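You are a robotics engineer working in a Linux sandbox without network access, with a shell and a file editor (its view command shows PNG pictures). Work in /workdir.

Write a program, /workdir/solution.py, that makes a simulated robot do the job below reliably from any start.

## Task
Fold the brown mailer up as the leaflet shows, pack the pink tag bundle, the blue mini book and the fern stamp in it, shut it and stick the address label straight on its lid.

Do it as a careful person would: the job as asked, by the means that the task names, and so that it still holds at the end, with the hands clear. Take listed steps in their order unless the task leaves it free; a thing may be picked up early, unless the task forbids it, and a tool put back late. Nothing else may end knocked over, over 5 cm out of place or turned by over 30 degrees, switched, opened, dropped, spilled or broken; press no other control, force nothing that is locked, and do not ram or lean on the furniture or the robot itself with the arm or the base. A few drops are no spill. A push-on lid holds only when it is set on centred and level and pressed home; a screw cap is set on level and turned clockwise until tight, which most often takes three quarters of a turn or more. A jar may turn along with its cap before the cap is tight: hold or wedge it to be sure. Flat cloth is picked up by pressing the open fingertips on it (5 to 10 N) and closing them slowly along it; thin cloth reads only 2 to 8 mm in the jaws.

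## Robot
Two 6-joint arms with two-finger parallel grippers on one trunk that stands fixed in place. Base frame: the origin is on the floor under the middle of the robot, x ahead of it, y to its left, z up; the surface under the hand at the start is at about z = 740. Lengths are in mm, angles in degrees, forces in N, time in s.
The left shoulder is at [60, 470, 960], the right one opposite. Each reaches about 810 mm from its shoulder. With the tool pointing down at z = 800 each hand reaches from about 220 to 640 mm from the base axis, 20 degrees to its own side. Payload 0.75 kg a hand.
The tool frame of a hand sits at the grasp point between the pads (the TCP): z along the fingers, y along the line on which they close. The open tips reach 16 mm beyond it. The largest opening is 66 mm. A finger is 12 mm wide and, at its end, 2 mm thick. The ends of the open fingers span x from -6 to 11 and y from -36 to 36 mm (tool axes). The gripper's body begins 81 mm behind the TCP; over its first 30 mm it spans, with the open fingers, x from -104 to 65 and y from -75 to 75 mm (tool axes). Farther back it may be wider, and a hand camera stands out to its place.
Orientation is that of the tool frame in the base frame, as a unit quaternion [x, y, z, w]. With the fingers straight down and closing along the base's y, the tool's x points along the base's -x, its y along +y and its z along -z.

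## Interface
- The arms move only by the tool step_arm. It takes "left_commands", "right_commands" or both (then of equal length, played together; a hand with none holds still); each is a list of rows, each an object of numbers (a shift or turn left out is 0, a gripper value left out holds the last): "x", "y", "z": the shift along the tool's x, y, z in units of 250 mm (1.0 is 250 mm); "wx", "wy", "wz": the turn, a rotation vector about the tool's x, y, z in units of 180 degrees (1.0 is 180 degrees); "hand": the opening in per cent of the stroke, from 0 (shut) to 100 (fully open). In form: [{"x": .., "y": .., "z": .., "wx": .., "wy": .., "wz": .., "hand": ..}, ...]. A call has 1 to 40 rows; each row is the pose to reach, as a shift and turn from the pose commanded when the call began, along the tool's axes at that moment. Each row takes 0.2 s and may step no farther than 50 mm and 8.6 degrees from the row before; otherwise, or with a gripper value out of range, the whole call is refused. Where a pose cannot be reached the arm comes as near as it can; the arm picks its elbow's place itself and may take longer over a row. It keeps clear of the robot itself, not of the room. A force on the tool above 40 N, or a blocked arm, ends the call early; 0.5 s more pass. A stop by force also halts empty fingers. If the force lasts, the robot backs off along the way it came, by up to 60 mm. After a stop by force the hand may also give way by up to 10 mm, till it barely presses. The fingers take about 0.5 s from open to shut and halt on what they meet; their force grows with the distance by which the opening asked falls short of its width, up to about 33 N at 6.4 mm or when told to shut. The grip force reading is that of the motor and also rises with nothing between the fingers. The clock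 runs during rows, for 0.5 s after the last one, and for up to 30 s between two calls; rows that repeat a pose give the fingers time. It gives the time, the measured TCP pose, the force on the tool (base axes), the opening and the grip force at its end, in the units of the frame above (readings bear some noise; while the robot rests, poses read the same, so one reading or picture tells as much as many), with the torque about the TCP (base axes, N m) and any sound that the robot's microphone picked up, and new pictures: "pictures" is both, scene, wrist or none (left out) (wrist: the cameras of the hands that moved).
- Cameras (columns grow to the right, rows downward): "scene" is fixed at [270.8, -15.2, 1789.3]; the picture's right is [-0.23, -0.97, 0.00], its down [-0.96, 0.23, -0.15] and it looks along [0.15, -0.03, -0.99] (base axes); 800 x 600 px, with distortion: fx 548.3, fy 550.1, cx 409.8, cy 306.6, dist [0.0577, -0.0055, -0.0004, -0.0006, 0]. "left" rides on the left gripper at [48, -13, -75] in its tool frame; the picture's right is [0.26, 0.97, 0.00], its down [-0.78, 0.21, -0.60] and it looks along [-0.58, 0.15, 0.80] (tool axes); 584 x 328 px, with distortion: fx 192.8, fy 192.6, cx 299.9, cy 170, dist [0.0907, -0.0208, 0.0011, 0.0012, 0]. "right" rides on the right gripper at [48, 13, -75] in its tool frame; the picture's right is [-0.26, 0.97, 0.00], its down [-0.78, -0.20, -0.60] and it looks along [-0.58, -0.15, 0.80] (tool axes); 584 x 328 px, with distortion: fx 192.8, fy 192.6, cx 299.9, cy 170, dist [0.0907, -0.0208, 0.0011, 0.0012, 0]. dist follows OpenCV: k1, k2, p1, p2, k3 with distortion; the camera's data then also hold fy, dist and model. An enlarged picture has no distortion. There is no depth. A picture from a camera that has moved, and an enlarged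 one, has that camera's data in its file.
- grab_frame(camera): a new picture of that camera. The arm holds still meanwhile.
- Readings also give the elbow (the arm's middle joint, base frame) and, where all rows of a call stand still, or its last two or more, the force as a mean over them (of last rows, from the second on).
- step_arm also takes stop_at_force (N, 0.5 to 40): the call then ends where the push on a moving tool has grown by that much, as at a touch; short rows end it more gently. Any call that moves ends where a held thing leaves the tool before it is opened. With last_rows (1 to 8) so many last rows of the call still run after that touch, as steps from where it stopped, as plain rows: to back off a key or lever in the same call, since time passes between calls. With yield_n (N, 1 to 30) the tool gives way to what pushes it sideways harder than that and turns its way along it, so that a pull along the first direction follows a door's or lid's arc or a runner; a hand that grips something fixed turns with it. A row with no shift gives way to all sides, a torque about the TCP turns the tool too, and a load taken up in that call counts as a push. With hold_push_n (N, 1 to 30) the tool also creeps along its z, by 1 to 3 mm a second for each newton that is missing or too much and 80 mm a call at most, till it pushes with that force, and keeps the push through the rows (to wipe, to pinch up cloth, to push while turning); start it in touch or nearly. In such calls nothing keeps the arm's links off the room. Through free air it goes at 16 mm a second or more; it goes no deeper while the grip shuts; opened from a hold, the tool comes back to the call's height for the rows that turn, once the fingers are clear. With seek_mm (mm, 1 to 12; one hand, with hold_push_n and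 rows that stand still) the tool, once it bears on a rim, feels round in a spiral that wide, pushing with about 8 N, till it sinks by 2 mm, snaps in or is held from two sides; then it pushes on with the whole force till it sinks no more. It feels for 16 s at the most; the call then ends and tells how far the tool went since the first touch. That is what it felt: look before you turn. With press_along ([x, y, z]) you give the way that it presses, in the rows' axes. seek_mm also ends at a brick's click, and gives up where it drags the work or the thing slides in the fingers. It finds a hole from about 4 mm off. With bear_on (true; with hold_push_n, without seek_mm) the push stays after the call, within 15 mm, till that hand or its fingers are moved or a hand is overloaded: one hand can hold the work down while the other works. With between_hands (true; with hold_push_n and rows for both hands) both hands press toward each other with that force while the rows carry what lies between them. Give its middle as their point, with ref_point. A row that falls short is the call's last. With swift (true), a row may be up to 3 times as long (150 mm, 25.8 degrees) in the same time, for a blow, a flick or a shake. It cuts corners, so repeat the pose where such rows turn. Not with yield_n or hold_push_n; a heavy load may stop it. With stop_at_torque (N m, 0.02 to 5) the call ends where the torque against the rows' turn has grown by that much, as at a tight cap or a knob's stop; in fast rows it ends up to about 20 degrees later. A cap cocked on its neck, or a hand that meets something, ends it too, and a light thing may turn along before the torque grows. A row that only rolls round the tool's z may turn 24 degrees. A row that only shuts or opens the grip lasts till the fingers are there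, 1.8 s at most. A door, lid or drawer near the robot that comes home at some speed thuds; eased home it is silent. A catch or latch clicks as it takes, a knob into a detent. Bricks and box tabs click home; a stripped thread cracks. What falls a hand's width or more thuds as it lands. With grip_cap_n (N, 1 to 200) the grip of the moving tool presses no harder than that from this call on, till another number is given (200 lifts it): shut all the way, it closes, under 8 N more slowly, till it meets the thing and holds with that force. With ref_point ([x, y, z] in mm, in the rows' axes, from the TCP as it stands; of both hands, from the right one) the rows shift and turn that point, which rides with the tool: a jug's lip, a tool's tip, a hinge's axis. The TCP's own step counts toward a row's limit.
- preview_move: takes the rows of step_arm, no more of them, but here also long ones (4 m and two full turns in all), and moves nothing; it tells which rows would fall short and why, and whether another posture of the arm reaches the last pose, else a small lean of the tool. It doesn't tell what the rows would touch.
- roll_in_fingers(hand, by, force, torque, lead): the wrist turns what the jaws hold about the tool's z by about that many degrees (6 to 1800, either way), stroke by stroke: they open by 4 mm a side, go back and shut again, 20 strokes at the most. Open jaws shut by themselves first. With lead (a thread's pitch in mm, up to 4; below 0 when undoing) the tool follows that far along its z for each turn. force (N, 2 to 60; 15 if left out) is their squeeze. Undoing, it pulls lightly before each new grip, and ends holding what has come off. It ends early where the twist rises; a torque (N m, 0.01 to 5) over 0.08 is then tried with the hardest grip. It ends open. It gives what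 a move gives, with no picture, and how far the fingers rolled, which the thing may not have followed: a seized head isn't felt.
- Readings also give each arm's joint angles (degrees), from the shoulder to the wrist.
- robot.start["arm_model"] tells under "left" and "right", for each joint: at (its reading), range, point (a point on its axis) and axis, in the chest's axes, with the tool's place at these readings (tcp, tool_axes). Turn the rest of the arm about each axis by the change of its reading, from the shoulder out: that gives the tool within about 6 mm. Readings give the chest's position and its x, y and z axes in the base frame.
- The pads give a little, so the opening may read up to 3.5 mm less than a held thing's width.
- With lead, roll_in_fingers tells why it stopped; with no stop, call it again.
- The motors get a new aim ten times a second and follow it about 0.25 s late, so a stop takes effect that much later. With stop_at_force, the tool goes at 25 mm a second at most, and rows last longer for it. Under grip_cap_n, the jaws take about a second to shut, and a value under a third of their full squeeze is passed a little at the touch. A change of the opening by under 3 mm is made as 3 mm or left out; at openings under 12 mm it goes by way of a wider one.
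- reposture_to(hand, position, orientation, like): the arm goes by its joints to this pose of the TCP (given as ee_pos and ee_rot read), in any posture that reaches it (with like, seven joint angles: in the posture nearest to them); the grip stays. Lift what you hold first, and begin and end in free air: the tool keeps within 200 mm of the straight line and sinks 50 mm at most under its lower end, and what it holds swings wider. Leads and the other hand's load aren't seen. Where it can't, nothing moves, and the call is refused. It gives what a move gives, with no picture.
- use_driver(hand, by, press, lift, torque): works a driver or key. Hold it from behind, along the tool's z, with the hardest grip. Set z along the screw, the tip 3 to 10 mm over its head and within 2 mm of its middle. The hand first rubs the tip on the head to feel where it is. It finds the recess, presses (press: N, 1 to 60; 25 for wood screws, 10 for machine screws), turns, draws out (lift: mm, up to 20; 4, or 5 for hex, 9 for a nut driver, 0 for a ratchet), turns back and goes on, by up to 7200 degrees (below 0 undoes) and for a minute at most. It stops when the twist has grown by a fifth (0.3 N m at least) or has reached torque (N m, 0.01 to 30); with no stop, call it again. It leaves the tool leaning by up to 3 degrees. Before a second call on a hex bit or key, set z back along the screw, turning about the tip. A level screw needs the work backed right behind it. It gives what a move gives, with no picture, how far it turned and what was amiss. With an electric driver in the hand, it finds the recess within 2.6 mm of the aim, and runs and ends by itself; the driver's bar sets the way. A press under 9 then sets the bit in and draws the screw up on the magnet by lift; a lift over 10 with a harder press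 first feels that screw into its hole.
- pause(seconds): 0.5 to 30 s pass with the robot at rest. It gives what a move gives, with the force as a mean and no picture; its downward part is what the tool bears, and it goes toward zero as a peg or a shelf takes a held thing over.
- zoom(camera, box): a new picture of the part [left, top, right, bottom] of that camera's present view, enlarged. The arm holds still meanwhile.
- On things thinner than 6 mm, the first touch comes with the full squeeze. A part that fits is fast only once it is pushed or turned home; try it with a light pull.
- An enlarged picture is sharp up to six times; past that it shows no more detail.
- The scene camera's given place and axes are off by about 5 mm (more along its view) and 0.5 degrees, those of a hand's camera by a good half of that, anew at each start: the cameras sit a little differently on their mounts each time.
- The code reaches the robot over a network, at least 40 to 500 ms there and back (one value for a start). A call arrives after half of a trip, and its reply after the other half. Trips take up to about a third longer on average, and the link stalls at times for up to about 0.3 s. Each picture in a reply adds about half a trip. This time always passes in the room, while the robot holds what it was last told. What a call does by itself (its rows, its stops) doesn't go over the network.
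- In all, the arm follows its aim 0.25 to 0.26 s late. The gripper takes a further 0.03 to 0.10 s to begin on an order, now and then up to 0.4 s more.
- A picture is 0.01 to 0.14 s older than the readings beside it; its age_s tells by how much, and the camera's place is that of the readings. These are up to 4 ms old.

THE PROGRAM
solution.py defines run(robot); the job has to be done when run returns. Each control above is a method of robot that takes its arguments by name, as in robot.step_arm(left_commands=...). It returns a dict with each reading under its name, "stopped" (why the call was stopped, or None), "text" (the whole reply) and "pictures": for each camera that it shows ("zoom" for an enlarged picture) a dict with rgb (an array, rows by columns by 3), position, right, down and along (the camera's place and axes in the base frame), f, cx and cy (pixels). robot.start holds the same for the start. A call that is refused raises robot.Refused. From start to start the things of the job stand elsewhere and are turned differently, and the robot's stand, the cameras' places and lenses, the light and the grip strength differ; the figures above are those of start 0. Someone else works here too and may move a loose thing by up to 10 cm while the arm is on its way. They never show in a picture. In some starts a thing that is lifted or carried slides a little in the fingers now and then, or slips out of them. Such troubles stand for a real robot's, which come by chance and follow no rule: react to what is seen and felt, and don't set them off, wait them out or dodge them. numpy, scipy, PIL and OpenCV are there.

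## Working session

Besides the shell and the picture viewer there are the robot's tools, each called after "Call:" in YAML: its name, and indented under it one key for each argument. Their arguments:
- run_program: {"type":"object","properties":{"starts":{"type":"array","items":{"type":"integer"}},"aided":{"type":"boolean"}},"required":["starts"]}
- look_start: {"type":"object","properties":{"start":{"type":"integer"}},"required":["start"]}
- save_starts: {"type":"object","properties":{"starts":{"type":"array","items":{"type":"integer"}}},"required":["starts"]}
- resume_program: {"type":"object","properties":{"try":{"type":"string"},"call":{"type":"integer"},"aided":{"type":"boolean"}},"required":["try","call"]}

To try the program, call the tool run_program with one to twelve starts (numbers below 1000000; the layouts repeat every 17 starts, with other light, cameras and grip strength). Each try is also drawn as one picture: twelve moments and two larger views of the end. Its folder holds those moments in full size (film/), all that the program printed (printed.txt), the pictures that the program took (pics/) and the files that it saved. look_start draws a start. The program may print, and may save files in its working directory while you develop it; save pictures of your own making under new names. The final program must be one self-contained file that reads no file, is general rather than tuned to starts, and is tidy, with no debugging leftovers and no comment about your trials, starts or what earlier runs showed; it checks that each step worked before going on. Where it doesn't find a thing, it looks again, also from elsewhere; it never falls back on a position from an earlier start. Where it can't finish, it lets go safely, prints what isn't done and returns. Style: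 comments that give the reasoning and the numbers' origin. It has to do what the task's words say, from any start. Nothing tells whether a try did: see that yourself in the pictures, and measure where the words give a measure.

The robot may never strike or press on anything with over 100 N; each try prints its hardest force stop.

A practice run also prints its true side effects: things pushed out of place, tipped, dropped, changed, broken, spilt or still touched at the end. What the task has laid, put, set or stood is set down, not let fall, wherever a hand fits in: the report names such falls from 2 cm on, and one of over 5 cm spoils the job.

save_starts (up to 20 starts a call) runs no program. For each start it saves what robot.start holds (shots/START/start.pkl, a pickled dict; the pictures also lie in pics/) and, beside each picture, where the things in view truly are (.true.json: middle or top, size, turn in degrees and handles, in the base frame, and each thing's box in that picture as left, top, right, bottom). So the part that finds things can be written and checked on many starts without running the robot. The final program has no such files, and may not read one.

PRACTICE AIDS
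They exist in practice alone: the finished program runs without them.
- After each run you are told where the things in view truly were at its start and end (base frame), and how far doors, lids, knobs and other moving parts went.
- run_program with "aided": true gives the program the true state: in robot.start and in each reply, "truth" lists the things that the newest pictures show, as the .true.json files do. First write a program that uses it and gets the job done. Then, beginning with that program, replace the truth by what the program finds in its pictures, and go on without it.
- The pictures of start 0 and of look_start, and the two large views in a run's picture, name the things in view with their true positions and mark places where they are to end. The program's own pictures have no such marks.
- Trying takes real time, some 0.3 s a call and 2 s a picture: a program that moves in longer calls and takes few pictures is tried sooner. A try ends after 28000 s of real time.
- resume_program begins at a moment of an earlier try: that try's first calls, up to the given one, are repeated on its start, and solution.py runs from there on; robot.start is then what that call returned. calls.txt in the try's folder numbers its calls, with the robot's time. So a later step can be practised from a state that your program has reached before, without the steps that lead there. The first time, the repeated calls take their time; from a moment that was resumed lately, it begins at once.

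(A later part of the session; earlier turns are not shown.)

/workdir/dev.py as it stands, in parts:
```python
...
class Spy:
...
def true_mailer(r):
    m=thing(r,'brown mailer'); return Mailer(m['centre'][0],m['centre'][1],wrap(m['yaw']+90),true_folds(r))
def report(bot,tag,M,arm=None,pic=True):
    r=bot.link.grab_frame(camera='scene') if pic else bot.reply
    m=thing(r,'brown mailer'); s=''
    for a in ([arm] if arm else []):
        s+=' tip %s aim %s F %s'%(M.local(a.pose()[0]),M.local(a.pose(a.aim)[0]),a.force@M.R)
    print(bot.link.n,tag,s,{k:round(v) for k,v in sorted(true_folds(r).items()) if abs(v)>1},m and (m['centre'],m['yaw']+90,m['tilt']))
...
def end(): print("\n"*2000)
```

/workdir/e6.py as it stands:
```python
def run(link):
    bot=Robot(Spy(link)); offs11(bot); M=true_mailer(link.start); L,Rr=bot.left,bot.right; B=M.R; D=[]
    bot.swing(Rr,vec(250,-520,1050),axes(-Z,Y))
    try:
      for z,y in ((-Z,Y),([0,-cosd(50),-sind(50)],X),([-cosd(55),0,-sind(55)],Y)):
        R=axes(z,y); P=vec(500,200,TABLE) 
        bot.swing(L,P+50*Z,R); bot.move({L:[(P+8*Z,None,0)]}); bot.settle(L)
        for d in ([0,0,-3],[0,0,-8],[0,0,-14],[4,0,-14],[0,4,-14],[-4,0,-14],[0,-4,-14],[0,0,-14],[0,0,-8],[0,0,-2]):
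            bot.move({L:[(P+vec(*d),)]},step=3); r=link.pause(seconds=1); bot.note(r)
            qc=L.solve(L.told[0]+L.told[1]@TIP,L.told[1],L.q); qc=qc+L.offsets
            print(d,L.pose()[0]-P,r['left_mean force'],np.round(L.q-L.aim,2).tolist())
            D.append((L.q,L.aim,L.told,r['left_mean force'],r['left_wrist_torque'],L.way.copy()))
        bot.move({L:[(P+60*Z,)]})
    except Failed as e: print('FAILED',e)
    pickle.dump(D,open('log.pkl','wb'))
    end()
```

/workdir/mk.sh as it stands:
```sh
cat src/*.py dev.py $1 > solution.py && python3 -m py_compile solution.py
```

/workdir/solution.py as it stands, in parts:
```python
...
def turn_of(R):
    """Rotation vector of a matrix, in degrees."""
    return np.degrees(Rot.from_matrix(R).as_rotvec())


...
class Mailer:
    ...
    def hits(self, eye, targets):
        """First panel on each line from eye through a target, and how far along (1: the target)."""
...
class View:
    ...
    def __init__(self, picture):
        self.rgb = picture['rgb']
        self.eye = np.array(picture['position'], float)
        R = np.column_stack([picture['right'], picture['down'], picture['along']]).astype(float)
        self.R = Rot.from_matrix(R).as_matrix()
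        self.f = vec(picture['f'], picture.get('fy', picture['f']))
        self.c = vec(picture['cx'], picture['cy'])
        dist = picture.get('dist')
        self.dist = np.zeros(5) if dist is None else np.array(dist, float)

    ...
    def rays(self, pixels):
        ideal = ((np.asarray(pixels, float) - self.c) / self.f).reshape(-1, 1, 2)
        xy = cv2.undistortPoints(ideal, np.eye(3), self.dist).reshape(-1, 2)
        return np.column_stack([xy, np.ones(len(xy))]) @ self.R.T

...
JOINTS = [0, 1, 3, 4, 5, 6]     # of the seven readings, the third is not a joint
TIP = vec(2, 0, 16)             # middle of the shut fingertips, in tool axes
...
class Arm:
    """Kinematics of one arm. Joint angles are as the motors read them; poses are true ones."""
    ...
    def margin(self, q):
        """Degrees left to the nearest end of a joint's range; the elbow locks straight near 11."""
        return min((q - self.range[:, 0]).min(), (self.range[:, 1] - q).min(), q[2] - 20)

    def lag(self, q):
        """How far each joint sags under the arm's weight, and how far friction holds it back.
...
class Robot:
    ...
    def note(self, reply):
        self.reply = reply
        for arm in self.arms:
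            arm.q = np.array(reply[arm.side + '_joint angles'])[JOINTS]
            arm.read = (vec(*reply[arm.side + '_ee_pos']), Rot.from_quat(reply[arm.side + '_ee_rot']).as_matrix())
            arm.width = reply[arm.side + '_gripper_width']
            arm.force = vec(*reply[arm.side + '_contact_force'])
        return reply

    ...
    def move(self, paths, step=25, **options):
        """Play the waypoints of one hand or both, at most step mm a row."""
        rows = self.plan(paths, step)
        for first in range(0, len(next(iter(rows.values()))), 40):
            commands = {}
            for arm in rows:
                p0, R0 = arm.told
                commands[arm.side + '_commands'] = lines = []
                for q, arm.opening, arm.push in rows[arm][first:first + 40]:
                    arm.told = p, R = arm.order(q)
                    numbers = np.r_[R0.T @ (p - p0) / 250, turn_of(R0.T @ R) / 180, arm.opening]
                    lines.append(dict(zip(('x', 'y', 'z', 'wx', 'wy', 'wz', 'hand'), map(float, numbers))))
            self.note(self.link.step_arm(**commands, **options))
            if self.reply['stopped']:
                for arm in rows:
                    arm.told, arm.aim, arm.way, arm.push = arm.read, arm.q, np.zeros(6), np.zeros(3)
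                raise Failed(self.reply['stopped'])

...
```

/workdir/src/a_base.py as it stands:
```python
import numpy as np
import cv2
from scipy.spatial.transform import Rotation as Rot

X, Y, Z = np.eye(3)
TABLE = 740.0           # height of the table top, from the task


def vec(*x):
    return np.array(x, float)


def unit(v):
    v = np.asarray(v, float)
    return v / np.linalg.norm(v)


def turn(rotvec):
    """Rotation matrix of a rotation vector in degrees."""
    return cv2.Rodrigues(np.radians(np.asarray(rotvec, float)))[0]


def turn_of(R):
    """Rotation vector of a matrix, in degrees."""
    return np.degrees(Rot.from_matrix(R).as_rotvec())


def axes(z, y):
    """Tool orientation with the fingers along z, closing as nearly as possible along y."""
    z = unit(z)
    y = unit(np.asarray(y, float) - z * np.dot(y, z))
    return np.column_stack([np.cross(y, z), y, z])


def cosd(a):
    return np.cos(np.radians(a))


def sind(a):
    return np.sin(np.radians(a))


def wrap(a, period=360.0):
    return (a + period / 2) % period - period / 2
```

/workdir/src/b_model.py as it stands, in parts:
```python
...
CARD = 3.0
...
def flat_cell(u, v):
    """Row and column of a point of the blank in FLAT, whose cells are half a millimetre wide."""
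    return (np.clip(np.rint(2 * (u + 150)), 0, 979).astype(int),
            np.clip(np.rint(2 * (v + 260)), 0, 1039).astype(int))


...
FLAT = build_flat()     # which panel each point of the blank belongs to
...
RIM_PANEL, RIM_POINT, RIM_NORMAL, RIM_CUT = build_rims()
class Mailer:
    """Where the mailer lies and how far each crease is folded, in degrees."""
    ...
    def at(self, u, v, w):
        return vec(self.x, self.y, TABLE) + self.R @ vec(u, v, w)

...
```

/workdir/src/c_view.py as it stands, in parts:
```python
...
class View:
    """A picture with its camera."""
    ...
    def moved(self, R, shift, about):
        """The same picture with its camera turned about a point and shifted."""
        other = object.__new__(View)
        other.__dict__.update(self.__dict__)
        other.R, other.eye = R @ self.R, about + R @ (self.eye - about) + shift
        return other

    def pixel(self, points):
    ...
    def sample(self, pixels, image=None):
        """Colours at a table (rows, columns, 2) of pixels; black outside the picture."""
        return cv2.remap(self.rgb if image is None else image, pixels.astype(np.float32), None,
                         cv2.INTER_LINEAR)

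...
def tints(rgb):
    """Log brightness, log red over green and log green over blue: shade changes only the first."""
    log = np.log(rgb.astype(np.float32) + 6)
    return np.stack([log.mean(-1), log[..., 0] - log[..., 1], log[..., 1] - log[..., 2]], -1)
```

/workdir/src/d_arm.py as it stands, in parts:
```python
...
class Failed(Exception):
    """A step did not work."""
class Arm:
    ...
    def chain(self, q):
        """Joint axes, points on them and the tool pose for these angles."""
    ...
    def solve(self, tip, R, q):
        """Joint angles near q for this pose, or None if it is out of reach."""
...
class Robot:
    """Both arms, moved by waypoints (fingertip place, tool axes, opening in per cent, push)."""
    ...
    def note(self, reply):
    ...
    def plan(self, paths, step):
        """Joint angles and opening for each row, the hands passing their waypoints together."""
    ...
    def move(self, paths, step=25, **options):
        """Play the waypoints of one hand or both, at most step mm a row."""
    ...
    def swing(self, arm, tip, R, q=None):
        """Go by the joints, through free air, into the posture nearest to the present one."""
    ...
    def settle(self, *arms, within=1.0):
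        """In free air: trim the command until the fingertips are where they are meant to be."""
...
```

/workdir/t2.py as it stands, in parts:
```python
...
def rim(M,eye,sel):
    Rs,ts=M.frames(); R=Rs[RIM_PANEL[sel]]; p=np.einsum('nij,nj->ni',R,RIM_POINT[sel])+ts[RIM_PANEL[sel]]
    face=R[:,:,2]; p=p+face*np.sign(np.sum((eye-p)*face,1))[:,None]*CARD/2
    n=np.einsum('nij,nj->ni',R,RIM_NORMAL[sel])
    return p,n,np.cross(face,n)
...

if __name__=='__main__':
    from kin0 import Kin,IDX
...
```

```bash
cd /workdir && cat > src/e_fit.py <<'EOF'


# ---------------------------------------------------------------- fitting the model to pictures
def refine(residuals, x, sigma, scale, rounds=4):
    """Robust least squares from x, with a prior of width sigma about zero; also gives its spread."""
    for _ in range(rounds):
        r = residuals(x)
        J = np.array([(residuals(x + 0.01 * e) - r) / 0.01 for e in np.eye(len(x))]).T
        weight = 1 / (scale ** 2 + r ** 2)
        H = J.T @ (weight[:, None] * J) + np.diag(1 / sigma ** 2)
        x = x - np.linalg.solve(H, J.T @ (weight * r) + x / sigma ** 2)
    return x, np.sqrt(np.diag(np.linalg.inv(H)))


def is_card(tint):
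    return (tint[..., 0] > 3.6) & (tint[..., 1] > 0) & (tint[..., 2] > 0.1)


def is_mat(tint):
    return (tint[..., 0] > 3.3) & (tint[..., 1] < -0.1)


class Shot:
    """A picture as taken, which yields its true view once the camera's errors are known."""

    def __init__(self, picture, arm=None):
        self.given, self.arm = View(picture), arm
        self.tint = cv2.GaussianBlur(tints(self.given.rgb), (0, 0), 0.7)
        if arm:
            self.q = arm.q
            self.tcp, self.R = arm.chain(arm.q)[2:]

    def view(self, scene_error):
        if not self.arm:
            return self.given.moved(turn(scene_error[:3]), scene_error[3:], self.given.eye)
        p, R = self.arm.chain(self.q + self.arm.offsets)[2:]
        mount = self.arm.mount
        return self.given.moved(R @ turn(mount[:3]) @ self.R.T, p + R @ mount[3:] - self.tcp, self.tcp)


def rim_points(frames, eye, rims):
    """These rim points on the face that the eye sees, with the outward normal and the tangent."""
    R = frames[0][RIM_PANEL[rims]]
    p = np.einsum('nij,nj->ni', R, RIM_POINT[rims]) + frames[1][RIM_PANEL[rims]]
    face = R[:, :, 2]
    p = p + face * np.sign(np.sum((eye - p) * face, 1))[:, None] * CARD / 2
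    normal = np.einsum('nij,nj->ni', R, RIM_NORMAL[rims])
    return p, normal, np.cross(face, normal)


def rim_pixels(view, frames, rims):
    """Those of the rim points that lie in the picture, their pixels and their outward normals there."""
    p, normal, tangent = rim_points(frames, view.eye, rims)
    pixels = view.pixel(p)
    along = view.pixel(p + tangent) - pixels
    across = np.column_stack([-along[:, 1], along[:, 0]]) / (np.linalg.norm(along, axis=1)[:, None] + 1e-9)
    across *= np.sign(np.sum((view.pixel(p + normal) - pixels) * across, 1))[:, None]
    seen = view.inside(pixels, 4) & ((p - view.eye) @ view.R[:, 2] > 30)
    return rims[seen], pixels[seen], across[seen]


def edges_on_mat(shot, view, frames, reach):
    """Where card gives way to the green mat within reach pixels of each cut edge of the model."""
    rims, pixels, across = rim_pixels(view, frames, np.flatnonzero(RIM_CUT))
    if not len(rims):
        return rims, pixels, across
    s = np.arange(-reach - 2, reach + 2.1, 0.5)
    line = view.sample(pixels[:, None] + s[None, :, None] * across[:, None], shot.tint)
    s = s[4:-4]
    level = line[..., 1] + 0.5 * line[..., 0]
    score = (level[:, 2:-6] - level[:, 6:-2]) * is_card(line[:, :-8]) * is_mat(line[:, 8:])
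    score = score * np.exp(-0.25 * (s / reach) ** 2)
    near = np.abs(s - s[score.argmax(1), None]) < 1.6
    slope = np.maximum(0, -np.gradient(level, axis=1))[:, 4:-4] ** 2 * near + 1e-12
    pixels = pixels + ((slope * s).sum(1) / slope.sum(1))[:, None] * across
    found = score.max(1) > 0.15
    return rims[found], pixels[found], across[found]


def misfit(view, frames, edges):
    """Pixels by which the model misses each edge that was found."""
    rims, pixels, across = edges
    return np.sum((view.pixel(rim_points(frames, view.eye, rims)[0]) - pixels) * across, 1)


def trace_blank(shot, view, mailer):
    """The flat blank's edges in one picture, whose camera may be some degrees off."""
    frames = mailer.frames()
    about = shot.tcp if shot.arm else mailer.at(0, 0, 0)

    def shifted(x):
        return view.moved(turn(x[:3]), x[3:], about)
    x = np.zeros(6)
    for reach in (30, 22, 16, 10, 6, 4, 3, 2, 2) if shot.arm else (10, 6, 4, 3, 2, 2):
        edges = edges_on_mat(shot, shifted(x), frames, reach)
        if len(edges[0]) < 40:
            return None
        x, _ = refine(lambda x: misfit(shifted(x), frames, edges), x, vec(3, 3, 3, 8, 8, 8), max(0.6, reach / 2))
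    good = np.abs(misfit(shifted(x), frames, edges)) < 1
    return [part[good] for part in edges] if good.mean() > 0.7 else None


def find_blank(shot):
    """Rough place of the flat blank: where its outline has card inside and the mat outside."""
    cell = 3.0
    xs, ys = np.arange(-150, 900, cell), np.arange(-600, 600, cell)
    tint = tints(shot.given.plan(xs, ys, TABLE + CARD))
    mat, card = is_mat(tint).astype(np.float32), is_card(tint).astype(np.float32)
    span = np.arange(-120, 121) * cell
    offsets = np.stack(np.meshgrid(span, span, indexing='ij'), -1)
    best = (0, None)
    for yaw in range(-90, 91, 3):
        blank = (FLAT[flat_cell(*np.moveaxis(offsets @ turn(Z * yaw)[:2, :2], -1, 0))] >= 0).astype(np.float32)
        outside = cv2.dilate(blank, np.ones((9, 9))) - blank
        inside = blank - cv2.erode(blank, np.ones((9, 9)))
        score = (cv2.matchTemplate(mat, outside - blank, cv2.TM_CCORR)
                 + 0.3 * cv2.matchTemplate(card, inside, cv2.TM_CCORR)) / outside.sum()
        row, col = np.unravel_index(score.argmax(), score.shape)
        if score[row, col] > best[0]:
            best = (score[row, col], Mailer(xs[row + 120], ys[col + 120], yaw))
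    return best[1] if best[0] > 0.4 else None


def calibrate(traced, mailer, arms):
    """Fit the blank's place, the joints' offsets and all cameras' errors to the traced edges.

    The priors are the task's figures: joints some degrees off, cameras half a degree and 5 mm.
    """
    def apply(x):
        for arm, part in zip(arms, (x[9:21], x[21:33])):
            arm.offsets, arm.mount = part[:6], part[6:]
        return Mailer(mailer.x + x[0], mailer.y + x[1], mailer.yaw + x[2]), x[3:9]

    def residuals(x):
        blank, scene_error = apply(x)
        frames = blank.frames()
        return np.concatenate([misfit(shot.view(scene_error), frames, edges) for shot, edges in traced])
    sigma = np.r_[20, 20, 5, [0.5] * 3, [5] * 3, np.tile(np.r_[[2.5] * 6, [0.3] * 3, [3] * 3], 2)]
    x = np.zeros(33)
    for scale in (20, 6, 2):
        x, _ = refine(residuals, x, sigma, scale, 3)
    return (*apply(x), np.median(np.abs(residuals(x))))
EOF
cat > t4.py <<'EOF'
import glob,pickle,json,sys,time
exec(''.join(open(f).read() for f in sorted(glob.glob('src/*.py'))))
for k in range(17):
    S=pickle.load(open(f'shots/{k}/start.pkl','rb')); T=json.load(open(f'shots/{k}/pics/000_scene.true.json'))
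    if isinstance(T,dict): T=[v for v in T.values() if isinstance(v,list)][0]
    m=[t for t in T if t['name']=='brown mailer']
    t=time.time(); sh=Shot(S['pictures']['scene']); M=find_blank(sh); t=time.time()-t
    e=M and trace_blank(sh,sh.given,M)
    print(k,m and (m[0]['centre'],m[0]['yaw']+90),M and (M.x,M.y,M.yaw),e and len(e[0]),round(t,1))
EOF
ls shots/0/pics; python3 t4.py
```

```text
000_left.json
000_left.png
000_left.true.json
000_right.json
000_right.png
000_right.true.json
000_scene.json
000_scene.png
000_scene.true.json
0 ([313.0, -26.0, 741.0], -23.0) (np.float64(312.0), np.float64(-21.0), -24) 246 0.4
1 ([297.0, 7.0, 741.0], -5.0) (np.float64(306.0), np.float64(18.0), -6) 211 0.4
2 ([288.0, 17.0, 741.0], 3.0) (np.float64(288.0), np.float64(21.0), 3) 193 0.4
3 ([312.0, 33.0, 741.0], 21.0) (np.float64(327.0), np.float64(39.0), 21) 180 0.4
4 ([301.0, -63.0, 741.0], 13.0) (np.float64(303.0), np.float64(-69.0), 15) 185 0.4
5 ([280.0, -38.0, 741.0], 16.0) (np.float64(285.0), np.float64(-27.0), 15) 202 0.4
6 ([317.0, 68.0, 741.0], 5.0) (np.float64(318.0), np.float64(60.0), 6) 182 0.4
7 ([311.0, -17.0, 741.0], 23.0) (np.float64(309.0), np.float64(-9.0), 21) 209 0.4
8 ([266.0, 2.0, 741.0], -27.0) (np.float64(279.0), np.float64(6.0), -27) 203 0.4
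9 ([366.0, -118.0, 741.0], -24.0) (np.float64(351.0), np.float64(-123.0), -24) 187 0.4
10 ([306.0, 71.0, 741.0], 16.0) (np.float64(306.0), np.float64(72.0), 15) 203 0.4
11 ([289.0, -8.0, 741.0], -1.0) (np.float64(294.0), np.float64(0.0), 0) 233 0.4
12 ([314.0, -55.0, 741.0], 8.0) (np.float64(312.0), np.float64(-45.0), 9) 199 0.4
13 ([314.0, -12.0, 741.0], -22.0) (np.float64(318.0), np.float64(-15.0), -21) 207 0.4
14 ([291.0, -12.0, 741.0], -19.0) (np.float64(300.0), np.float64(-36.0), -18) 193 0.4
15 ([310.0, 61.0, 741.0], 11.0) (np.float64(324.0), np.float64(63.0), 12) 148 0.4
16 ([332.0, -29.0, 741.0], 3.0) (np.float64(321.0), np.float64(-33.0), 3) 253 0.4
```

```bash
cd /workdir && cat >> src/a_base.py <<'EOF'


def pointing(heading, tilt, roll=0.0):
    """Tool axes for fingers that point to this compass heading, tilt degrees below the level.

    With no roll the jaws close on a level line and the camera hangs under the hand.
    """
    return turn(Z * heading) @ turn(Y * (tilt - 90)) @ np.diag([-1.0, 1, -1]) @ turn(Z * roll)
EOF
cat > src/f_survey.py <<'EOF'


# ---------------------------------------------------------------- first look
def park(bot, *arms):
    """Hands out to the sides, clear of the table and of the scene camera's view."""
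    for arm in arms:
        bot.swing(arm, vec(250, arm.sign * 520, 1080), pointing(0, 90))


def shoot(bot, arm=None):
    camera = arm.side if arm else 'scene'
    return Shot(bot.note(bot.link.grab_frame(camera=camera))['pictures'][camera], arm)


def survey(bot):
    """Find the flat blank, and use it as a target to measure the errors of arms and cameras."""
    park(bot, *bot.arms)
    shot = shoot(bot)
    mailer = find_blank(shot)
    edges = mailer and trace_blank(shot, shot.given, mailer)
    if not edges:
        raise Failed('the flat mailer is not in sight')
    traced = [(shot, edges)]
    for arm in bot.arms:
        s = arm.sign
        # Postures like those of the work: from the side, the front and the back, rolled both ways.
        for dx, dy, heading, tilt, roll in ((0, 200, -60, 88, 0), (0, 170, -90, 60, 80), (-40, 40, -10, 70, 80),
                                            (-40, 60, 0, 75, 0), (20, -40, -60, 85, -70), (30, 130, -90, 55, -90),
                                            (150, 60, -150, 70, -60), (160, 40, -150, 75, 10), (60, 120, -90, 70, 0)):
            bot.swing(arm, vec(mailer.x + dx, mailer.y + s * dy, 880), pointing(s * heading, tilt, s * roll))
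            bot.link.pause(seconds=0.5)
            shot = shoot(bot, arm)
            edges = trace_blank(shot, shot.view(None), mailer)
            print(arm.side,arm.q,edges and len(edges[0]))
            if edges:
                traced.append((shot, edges))
        park(bot, arm)
    mailer, bot.scene_error, spread = calibrate(traced, mailer, bot.arms)
    print(spread)
    return mailer
EOF
cat > e9.py <<'EOF'
def run(link):
    bot=Robot(Spy(link)); L,Rr=bot.left,bot.right
    try:
        M=survey(bot); T=true_mailer(link.start); B=M.R
        print('fit',M.x,M.y,M.yaw,'true',T.x,T.y,T.yaw,'t',bot.reply['t'])
        for a in bot.arms: print(a.side,a.offsets.round(2).tolist(),a.mount.round(2).tolist())
        print(bot.scene_error)
        RH=B@pointing(90,55,0)
        bot.swing(Rr,M.at(60,-30,80),RH); bot.move({Rr:[(M.at(60,-30,12),None,0)]}); bot.settle(Rr)
        bot.move({Rr:[(M.at(60,-30,3),),(None,None,None,-14*Z)]},step=4); report(bot,'hold',M,Rr,False)
        R=B@pointing(-90,65,90)
        sg=-np.sign(R[2,1])
        F=lambda u,v,w:M.at(u,v,w)-R@vec(0,33*sg,0)
        def rep(t): report(bot,t,M,L)
        def hook(u,piv,rad,top):
            e=piv+rad
            bot.move({L:[(F(u,e+5,50),R,100),(F(u,e+4.5,8),None,100)]}); bot.settle(L)
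            bot.move({L:[(F(u,e+3.5,0),None,None,-2*Z)]},step=3); rep('down')
            bot.move({L:[(F(u,e-.5,0),None,None,B@vec(0,-7,-2))]+[(None,None,None,B@vec(0,-7,f)) for f in (-1,0,1,2)]+[()]},step=1); rep('pre')
        bot.swing(L,F(95,152,80),R); hook(95,89.7,56.8,30)
        arc=lambda a,rad,f:(F(95,89.7+rad*cosd(a),0.5+rad*sind(a)),None,None,-f*B@vec(0,cosd(a),sind(a)))
        bot.move({L:[arc(a,56,7) for a in range(3,46,3)]}); rep(45)
        bot.move({L:[arc(45,56,0),(F(95,155,45),)]}); rep('off')
        R2=B@pointing(-90,55,0)
        bot.move({L:[(M.at(95,175,45),R2,0),(M.at(95,160,8),),(M.at(95,140,10),)]})
        p=lambda a,r=45:M.at(95,89.7+r*cosd(a)+6*sind(a)**2,1.5+r*sind(a)-3*cosd(a))
        for a,wait in ((90,0),(90,0),(90,0),(90,30),(140,0),(165,0),(178,0),(178,10)):
            bot.move({L:[(p(b),) for b in list(range(40,a,10))+[a]]},step=10)
            if wait: link.pause(seconds=wait)
            rep(('push',a,wait))
            bot.move({L:[(p(b),) for b in range(a,25,-10)]},step=10); rep('off')
        link.pause(seconds=20); report(bot,'20s',M)
    except Failed as e: print('FAILED',e)
    end()
EOF
sh mk.sh e9.py
```

```text
(no output)
```

Call:
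run_program:
  starts: [11,2,16]
  aided: true

```text
start 11: the program crashed; ended at 4 s after 3 calls; force stops 0; side effects: none; picture: runs/014_start11/film.png
truly, at the start (base frame, mm): brown mailer middle [289.0, -8.0, 741.0], turned -91.0 degrees; pink tag bundle middle [397.0, 358.0, 748.0], turned -95.0 degrees; brown mailer inside top [293.0, -8.0, 743.0], turned -91.0 degrees; blue mini book middle [518.0, 405.0, 748.0], turned 115.0 degrees; fern stamp middle [317.0, 384.0, 748.0], turned 22.0 degrees; address label middle [415.0, -287.0, 815.0], turned -93.0 degrees; brown mailer left inner wall middle [291.0, 202.0, 741.0], turned to 0.0 degrees (shut 90.0, open 0.0); brown mailer left wall top middle [290.0, 162.0, 741.0], turned to 0.0 degrees (shut 90.0, open 0.0); brown mailer front wall middle [191.0, -7.0, 741.0], turned to 0.0 degrees (shut 90.0, open 0.0); brown mailer back wall middle [387.0, -9.0, 741.0], turned to -0.0 degrees (shut 90.0, open 0.0); brown mailer right outer wall middle [287.0, -138.0, 741.0], turned to 0.0 degrees (shut 90.0, open 0.0); brown mailer left outer wall middle [290.0, 122.0, 741.0], turned to 0.0 degrees (shut 90.0, open 0.0); brown mailer right front ear middle [191.0, -124.0, 741.0], turned to -0.0 degrees (shut 90.0, open 0.0); brown mailer right back ear middle [384.0, -126.0, 741.0], turned to 0.0 degrees (shut 90.0, open 0.0); brown mailer left front ear middle [193.0, 111.0, 741.0], turned to -0.0 degrees (shut 90.0, open 0.0); brown mailer left back ear middle [386.0, 109.0, 741.0], turned to 0.0 degrees (shut 90.0, open 0.0)
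truly, at the end (base frame, mm): brown mailer middle [289.0, -8.0, 741.0], turned -91.0 degrees; pink tag bundle middle [397.0, 358.0, 748.0], turned -95.0 degrees; brown mailer inside top [293.0, -8.0, 743.0], turned -91.0 degrees; blue mini book middle [518.0, 405.0, 748.0], turned 115.0 degrees; fern stamp middle [317.0, 384.0, 748.0], turned 22.0 degrees; address label middle [415.0, -287.0, 815.0], turned -93.0 degrees; label feeder middle [453.0, -289.0, 777.0], turned -93.0 degrees
truly, parts that move: brown mailer left inner wall turns from 90 (shut) to 0 (open) degrees: 0 at the start, 0 to 0 on the way, 0 at the end; brown mailer left wall top turns from 90 (shut) to 0 (open) degrees: 0 at the start, 0 to 0 on the way, 0 at the end; brown mailer front wall turns from 90 (shut) to 0 (open) degrees: 0 at the start, 0 to 0 on the way, 0 at the end; brown mailer back wall turns from 90 (shut) to 0 (open) degrees: -0 at the start, -0 to -0 on the way, -0 at the end; brown mailer right outer wall turns from 90 (shut) to 0 (open) degrees: 0 at the start, 0 to 0 on the way, 0 at the end; brown mailer left outer wall turns from 90 (shut) to 0 (open) degrees: 0 at the start, 0 to 0 on the way, 0 at the end; brown mailer right front ear turns from 90 (shut) to 0 (open) degrees: -0 at the start, -0 to -0 on the way, -0 at the end; brown mailer right back ear turns from 90 (shut) to 0 (open) degrees: 0 at the start, 0 to 0 on the way, 0 at the end
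Traceback (most recent call last):
  File "solution.py", line 676, in run
    M=survey(bot); T=true_mailer(link.start); B=M.R
  File "solution.py", line 613, in survey
    shot = shoot(bot)
  File "solution.py", line 607, in shoot
    return Shot(bot.note(bot.link.grab_frame(camera=camera))['pictures'][camera], arm)
                ~~~~~~~~^^^^^^^^^^^^^^^^^^^^^^^^^^^^^^^^^^^^
  File "solution.py", line 379, in note
    arm.q = np.array(reply[arm.side + '_joint angles'])[JOINTS]
                     ~~~~~^^^^^^^^^^^^^^^^^^^^^^^^^^^^
KeyError: 'left_joint angles'

start 2: the program crashed; ended at 4 s after 3 calls; force stops 0; side effects: none; picture: runs/014_start2/film.png
truly, at the start (base frame, mm): brown mailer middle [288.0, 17.0, 741.0], turned -87.0 degrees; pink tag bundle middle [434.0, 333.0, 748.0], turned -90.0 degrees; brown mailer inside top [292.0, 17.0, 743.0], turned -87.0 degrees; blue mini book middle [545.0, 329.0, 748.0], turned 68.0 degrees; fern stamp middle [336.0, 392.0, 748.0], turned -90.0 degrees; address label middle [378.0, -333.0, 815.0], turned -109.0 degrees; brown mailer right outer wall middle [295.0, -113.0, 741.0], turned to 0.0 degrees (shut 90.0, open 0.0); brown mailer front wall middle [191.0, 11.0, 741.0], turned to 0.0 degrees (shut 90.0, open 0.0); brown mailer back wall middle [386.0, 22.0, 741.0], turned to -0.0 degrees (shut 90.0, open 0.0); brown mailer right front ear middle [198.0, -106.0, 741.0], turned to -0.0 degrees (shut 90.0, open 0.0); brown mailer right back ear middle [391.0, -96.0, 741.0], turned to 0.0 degrees (shut 90.0, open 0.0); brown mailer right wall top middle [297.0, -153.0, 741.0], turned to 0.0 degrees (shut 90.0, open 0.0); brown mailer left outer wall middle [281.0, 146.0, 741.0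], turned to 0.0 degrees (shut 90.0, open 0.0); brown mailer right inner wall middle [299.0, -192.0, 741.0], turned to 0.0 degrees (shut 90.0, open 0.0); brown mailer left front ear middle [185.0, 129.0, 741.0], turned to -0.0 degrees (shut 90.0, open 0.0); brown mailer left back ear middle [379.0, 139.0, 741.0], turned to 0.0 degrees (shut 90.0, open 0.0)
truly, at the end (base frame, mm): brown mailer middle [288.0, 17.0, 741.0], turned -87.0 degrees; pink tag bundle middle [434.0, 333.0, 748.0], turned -90.0 degrees; brown mailer inside top [292.0, 17.0, 743.0], turned -87.0 degrees; blue mini book middle [545.0, 329.0, 748.0], turned 68.0 degrees; fern stamp middle [336.0, 392.0, 748.0], turned -90.0 degrees; address label middle [378.0, -333.0, 815.0], turned -109.0 degrees; label feeder middle [414.0, -345.0, 777.0], turned -109.0 degrees
truly, parts that move: brown mailer right outer wall turns from 90 (shut) to 0 (open) degrees: 0 at the start, 0 to 0 on the way, 0 at the end; brown mailer front wall turns from 90 (shut) to 0 (open) degrees: 0 at the start, 0 to 0 on the way, 0 at the end; brown mailer back wall turns from 90 (shut) to 0 (open) degrees: -0 at the start, -0 to -0 on the way, -0 at the end; brown mailer right front ear turns from 90 (shut) to 0 (open) degrees: -0 at the start, -0 to -0 on the way, -0 at the end; brown mailer right back ear turns from 90 (shut) to 0 (open) degrees: 0 at the start, 0 to 0 on the way, 0 at the end; brown mailer right wall top turns from 90 (shut) to 0 (open) degrees: 0 at the start, 0 to 0 on the way, 0 at the end; brown mailer left outer wall turns from 90 (shut) to 0 (open) degrees: 0 at the start, 0 to 0 on the way, 0 at the end; brown mailer right inner wall turns from 90 (shut) to 0 (open) degrees: 0 at the start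, 0 to 0 on the way, 0 at the end
Traceback (most recent call last):
  File "solution.py", line 676, in run
    M=survey(bot); T=true_mailer(link.start); B=M.R
  File "solution.py", line 613, in survey
    shot = shoot(bot)
  File "solution.py", line 607, in shoot
    return Shot(bot.note(bot.link.grab_frame(camera=camera))['pictures'][camera], arm)
                ~~~~~~~~^^^^^^^^^^^^^^^^^^^^^^^^^^^^^^^^^^^^
  File "solution.py", line 379, in note
    arm.q = np.array(reply[arm.side + '_joint angles'])[JOINTS]
                     ~~~~~^^^^^^^^^^^^^^^^^^^^^^^^^^^^
KeyError: 'left_joint angles'

start 16: the program crashed; ended at 4 s after 3 calls; force stops 0; side effects: none; picture: runs/014_start16/film.png
truly, at the start (base frame, mm): brown mailer middle [332.0, -29.0, 741.0], turned -87.0 degrees; pink tag bundle middle [447.0, 401.0, 748.0], turned -108.0 degrees; brown mailer inside top [336.0, -29.0, 743.0], turned -87.0 degrees; blue mini book middle [540.0, 340.0, 748.0], turned 75.0 degrees; fern stamp middle [297.0, 290.0, 748.0], turned -36.0 degrees; address label middle [380.0, -379.0, 815.0], turned -65.0 degrees; brown mailer back wall middle [430.0, -23.0, 741.0], turned to -0.0 degrees (shut 90.0, open 0.0); brown mailer front wall middle [234.0, -35.0, 741.0], turned to 0.0 degrees (shut 90.0, open 0.0); brown mailer right outer wall middle [339.0, -159.0, 741.0], turned to 0.0 degrees (shut 90.0, open 0.0); brown mailer right back ear middle [435.0, -141.0, 741.0], turned to 0.0 degrees (shut 90.0, open 0.0); brown mailer right front ear middle [242.0, -152.0, 741.0], turned to -0.0 degrees (shut 90.0, open 0.0); brown mailer left outer wall middle [324.0, 101.0, 741.0], turned to 0.0 degrees (shut 90.0, open 0.0); brown mailer right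 wall top middle [342.0, -199.0, 741.0], turned to 0.0 degrees (shut 90.0, open 0.0); brown mailer left back ear middle [421.0, 94.0, 741.0], turned to 0.0 degrees (shut 90.0, open 0.0); brown mailer left front ear middle [228.0, 83.0, 741.0], turned to -0.0 degrees (shut 90.0, open 0.0); brown mailer lid middle [526.0, -18.0, 741.0], turned to -0.0 degrees (shut 90.0, open 0.0)
truly, at the end (base frame, mm): brown mailer middle [332.0, -29.0, 741.0], turned -87.0 degrees; pink tag bundle middle [447.0, 401.0, 748.0], turned -108.0 degrees; brown mailer inside top [336.0, -29.0, 743.0], turned -87.0 degrees; blue mini book middle [540.0, 340.0, 748.0], turned 75.0 degrees; fern stamp middle [297.0, 290.0, 748.0], turned -36.0 degrees; address label middle [380.0, -379.0, 815.0], turned -65.0 degrees; label feeder middle [414.0, -363.0, 777.0], turned -65.0 degrees
truly, parts that move: brown mailer back wall turns from 90 (shut) to 0 (open) degrees: -0 at the start, -0 to -0 on the way, -0 at the end; brown mailer front wall turns from 90 (shut) to 0 (open) degrees: 0 at the start, 0 to 0 on the way, 0 at the end; brown mailer right outer wall turns from 90 (shut) to 0 (open) degrees: 0 at the start, 0 to 0 on the way, 0 at the end; brown mailer right back ear turns from 90 (shut) to 0 (open) degrees: 0 at the start, 0 to 0 on the way, 0 at the end; brown mailer right front ear turns from 90 (shut) to 0 (open) degrees: -0 at the start, -0 to -0 on the way, -0 at the end; brown mailer left outer wall turns from 90 (shut) to 0 (open) degrees: 0 at the start, 0 to 0 on the way, 0 at the end; brown mailer right wall top turns from 90 (shut) to 0 (open) degrees: 0 at the start, 0 to 0 on the way, 0 at the end; brown mailer left back ear turns from 90 (shut) to 0 (open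) degrees: 0 at the start, 0 to 0 on the way, 0 at the end
Traceback (most recent call last):
  File "solution.py", line 676, in run
    M=survey(bot); T=true_mailer(link.start); B=M.R
  File "solution.py", line 613, in survey
    shot = shoot(bot)
  File "solution.py", line 607, in shoot
    return Shot(bot.note(bot.link.grab_frame(camera=camera))['pictures'][camera], arm)
                ~~~~~~~~^^^^^^^^^^^^^^^^^^^^^^^^^^^^^^^^^^^^
  File "solution.py", line 379, in note
    arm.q = np.array(reply[arm.side + '_joint angles'])[JOINTS]
                     ~~~~~^^^^^^^^^^^^^^^^^^^^^^^^^^^^
KeyError: 'left_joint angles'
```

```bash
cd /workdir && for d in runs/014*; do echo $d; grep -v '^$' $d/printed.txt | sed 's/ aim .*F / F /' | cut -c1-150; done
```

```text
runs/014_start11
Traceback (most recent call last):
  File "solution.py", line 676, in run
    M=survey(bot); T=true_mailer(link.start); B=M.R
  File "solution.py", line 613, in survey
    shot = shoot(bot)
  File "solution.py", line 607, in shoot
    return Shot(bot.note(bot.link.grab_frame(camera=camera))['pictures'][camera], arm)
                ~~~~~~~~^^^^^^^^^^^^^^^^^^^^^^^^^^^^^^^^^^^^
  File "solution.py", line 379, in note
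    arm.q = np.array(reply[arm.side + '_joint angles'])[JOINTS]
                     ~~~~~^^^^^^^^^^^^^^^^^^^^^^^^^^^^
KeyError: 'left_joint angles'
runs/014_start16
Traceback (most recent call last):
  File "solution.py", line 676, in run
    M=survey(bot); T=true_mailer(link.start); B=M.R
  File "solution.py", line 613, in survey
    shot = shoot(bot)
  File "solution.py", line 607, in shoot
    return Shot(bot.note(bot.link.grab_frame(camera=camera))['pictures'][camera], arm)
                ~~~~~~~~^^^^^^^^^^^^^^^^^^^^^^^^^^^^^^^^^^^^
  File "solution.py", line 379, in note
    arm.q = np.array(reply[arm.side + '_joint angles'])[JOINTS]
                     ~~~~~^^^^^^^^^^^^^^^^^^^^^^^^^^^^
KeyError: 'left_joint angles'
runs/014_start2
Traceback (most recent call last):
  File "solution.py", line 676, in run
    M=survey(bot); T=true_mailer(link.start); B=M.R
  File "solution.py", line 613, in survey
    shot = shoot(bot)
  File "solution.py", line 607, in shoot
    return Shot(bot.note(bot.link.grab_frame(camera=camera))['pictures'][camera], arm)
                ~~~~~~~~^^^^^^^^^^^^^^^^^^^^^^^^^^^^^^^^^^^^
  File "solution.py", line 379, in note
    arm.q = np.array(reply[arm.side + '_joint angles'])[JOINTS]
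                     ~~~~~^^^^^^^^^^^^^^^^^^^^^^^^^^^^
KeyError: 'left_joint angles'
```

```bash
cd /workdir && sed -i "s/return Shot(bot.note(bot.link.grab_frame(camera=camera))\['pictures'\]\[camera\], arm)/return Shot(bot.link.grab_frame(camera=camera)['pictures'][camera], arm)/; s/            bot.link.pause(seconds=0.5)/            bot.note(bot.link.pause(seconds=0.5))/" src/f_survey.py && cat > mock.py <<'EOF'
"""kinematic stand-in: python3 mock.py start  (runs solution.py; checks row limits, reach; renders a crude picture)"""
import sys,pickle,json,copy,numpy as np,cv2
G={}; exec(compile(open('solution.py').read(),'solution.py','exec'),G); globals().update({k:v for k,v in G.items() if k[0]!='_'})
class Refused(Exception): pass
class Mock:
    Refused=Refused
    def __init__(s,k):
        s.start=pickle.load(open(f'shots/{k}/start.pkl','rb')); T=json.load(open(f'shots/{k}/pics/000_scene.true.json'))
        if isinstance(T,dict): T=[v for v in T.values() if isinstance(v,list)][0]
        s.start['truth']=s.truth=T; s.M=true_mailer(s.start); s.t=0; s.n=0
        s.arms={h:Arm(h,s.start) for h in('left','right')}; s.mount={}
        for h,a in s.arms.items():
            a.w=66; p=s.start['pictures'][h]; tcp,R=a.tool
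            s.mount[h]=(R.T@(p['position']-tcp),R.T@np.column_stack([p['right'],p['down'],p['along']])); a.aim=a.q
    def pic(s,c):
        p=dict(s.start['pictures'][c])
        if c!='scene':
            a=s.arms[c]; tcp,R=a.chain(a.q)[2:]; p['position']=tcp+R@s.mount[c][0]; p['right'],p['down'],p['along']=(R@s.mount[c][1]).T
        v=View(p); h,w=p['rgb'].shape[:2]; px=np.stack(np.meshgrid(np.arange(w),np.arange(h)),-1).reshape(-1,2)
        i,_=s.M.hits(v.eye,v.eye+v.rays(px)); p['rgb']=np.where(i[:,None]>=0,[170,140,100],[50,100,75]).astype(np.uint8).reshape(h,w,3); return p
    def reply(s,cams=()):
        r={'t':round(s.t,1),'stopped':None,'text':'t: 0','pictures':{c:s.pic(c) for c in cams},'truth':s.truth}; s.n+=1
        for h,a in s.arms.items():
            p,R=a.chain(a.q)[2:]
            r.update({h+'_ee_pos':p,h+'_ee_rot':Rot.from_matrix(R).as_quat(),h+'_joint angles':np.insert(a.q,2,0),h+'_gripper_width':a.w,h+'_contact_force':[0,0,0],h+'_grasp_force':0,h+'_mean force':[0,0,0]})
        return r
    def land(s,a,p,R,like):
        q=a.solve(p+R@TIP,R,like)
        if q is None or a.margin(q)<-3: raise Refused('unreachable %s %s'%(a.side,p))
        if np.abs(q-a.aim).max()>25 and like is a.aim: print('MOCK: joint jump',a.side,(q-a.aim).round())
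        d=q-a.aim; a.way=np.where(abs(d)>1e-3,np.sign(d),a.way); a.aim=q; a.told=(p,R); sag,band=a.lag(q); a.q=np.clip(a.q,q+sag-band,q+sag+band)
    def step_arm(s,pictures=None,**k):
        for h,a in s.arms.items():
            rows=k.get(h+'_commands')
            if not rows: continue
            assert 1<=len(rows)<=40; p0,R0=a.told
            for r in rows:
                p=p0+R0@vec(r['x'],r['y'],r['z'])*250; R=R0@turn(vec(r['wx'],r['wy'],r['wz'])*180)
                if np.linalg.norm(p-a.told[0])>50 or np.linalg.norm(turn_of(R@a.told[1].T))>8.6: raise Refused('row too long %s %s'%(p-a.told[0],turn_of(R@a.told[1].T)))
                s.land(a,p,R,a.aim); a.w=r['hand']*.66
            n=len(rows)
        s.t+=0.2*n+0.7
        return s.reply([h for h in s.arms if k.get(h+'_commands')]*(pictures in('wrist','both'))+['scene']*(pictures in('scene','both')))
    def reposture_to(s,hand,position,orientation,like):
        s.land(s.arms[hand],vec(*position),Rot.from_quat(orientation).as_matrix(),np.array(like)[JOINTS]); s.t+=2.5; return s.reply()
    def pause(s,seconds): s.t+=seconds; return s.reply()
    def preview_move(s,**k): return {'text':'ok'}
    def grab_frame(s,camera): s.n+=1; return {'text':'','pictures':{camera:s.pic(camera)},'truth':s.truth}
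    def zoom(s,camera,box): s.n+=1; return {'text':'','pictures':{'zoom':s.pic(camera)},'truth':s.truth}
if __name__=='__main__':
    G['end']=lambda:None
    for k in sys.argv[1:]:
        m=Mock(int(k)); G['MOCK']=m; G['run'](m); print('start',k,'t',round(m.t),'calls',m.n)
EOF
sh mk.sh e9.py && time python3 mock.py 11 | cut -c1-150 | head -40
```

```text
left [ 50.6   7.4 113.5   0.4  57.2  -9.7] 591
left [  41.7    2.2  127.2 -140.9  -36.2   22.5] 363
left [ 74.9  23.2  92.3 -21.5  57.6  -4.6] 410
left [ 72.2  22.1  92.9 -16.3  61.4  79.5] 433
left [64.4 46.4 49.  -0.3 79.6 74.4] 434
left [ 40.9  10.  118.9  47.2  36.3   5.5] 385
left [ 41.   58.2  28.8  19.1  99.3 -47. ] 363
FAILED the left hand cannot reach [448.  31. 880.]
start 11 t 26 calls 24
real	0m3.094s
user	0m4.688s
sys	0m0.276s
```

```bash
cd /workdir && python3 - <<'EOF'
s=open('src/f_survey.py').read()
a=s.index("        for dx, dy, heading"); b=s.index("            bot.note(bot.link.pause")
s=s[:a]+"""        for x, y, heading, tilt, roll in ((310, 200, -60, 88, 0), (310, 170, -90, 60, 80), (270, 40, -10, 70, 80),
                                          (270, 60, 0, 75, 0), (320, -30, -60, 75, -70), (340, 130, -90, 55, -90),
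                                          (440, 130, -130, 70, -60), (430, 120, -140, 75, 10), (370, 120, -90, 70, 0)):
            bot.swing(arm, vec(x, s * y, 880), pointing(s * heading, tilt, s * roll))
"""+s[b:]
s=s.replace("            print(arm.side,arm.q,edges and len(edges[0]))\n","").replace("    print(spread)\n","    print([len(t[1][0]) for t in traced],spread)\n")
open('src/f_survey.py','w').write(s)
s=open('e9.py').read()
s=s.replace("        RH=B@pointing(90,55,0)\n","""        if T.y>-10 and T.y<0:
            bot.swing(L,vec(300,200,900),pointing(-90,60,-80)); link.grab_frame(camera='left')
            bot.swing(L,vec(300,100,800),pointing(-90,50,-80)); link.grab_frame(camera='left')
            bot.swing(L,vec(100,100,930),pointing(-60,90,0)); bot.note(link.pause(seconds=0.5))
            for x in (0,50,70,90,110):
                print(x,link.preview_move(left_commands=[{'x':0,'y':0,'z':0}]+[dict(zip('xyz',map(float,L.told[1].T@vec(x,0,-d)/250))) for d in range(0,200,10)])['text'][:400])
            bot.swing(L,vec(450,200,900),pointing(-90,60,80)); link.grab_frame(camera='left')
        RH=B@pointing(90,55,0)
""")
open('e9.py','w').write(s)
EOF
sh mk.sh e9.py && time python3 mock.py 11 2 16 | grep -E 'FAIL|MOCK|start|fit|Err'
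```

```text
fit 288.8462659351955 -7.967407979646817 -0.9983072882108781 true 289.0 -8.0 -1.0 t 64.0
start 11 t 204 calls 117
fit 287.84142231779936 16.98689185759235 2.996910832815024 true 288.0 17.0 3.0 t 64.0
start 2 t 193 calls 109
fit 331.88321587066963 -28.972867581980182 3.001975808089719 true 332.0 -29.0 3.0 t 64.0
start 16 t 193 calls 109
real	0m40.212s
user	1m14.550s
sys	0m1.810s
```

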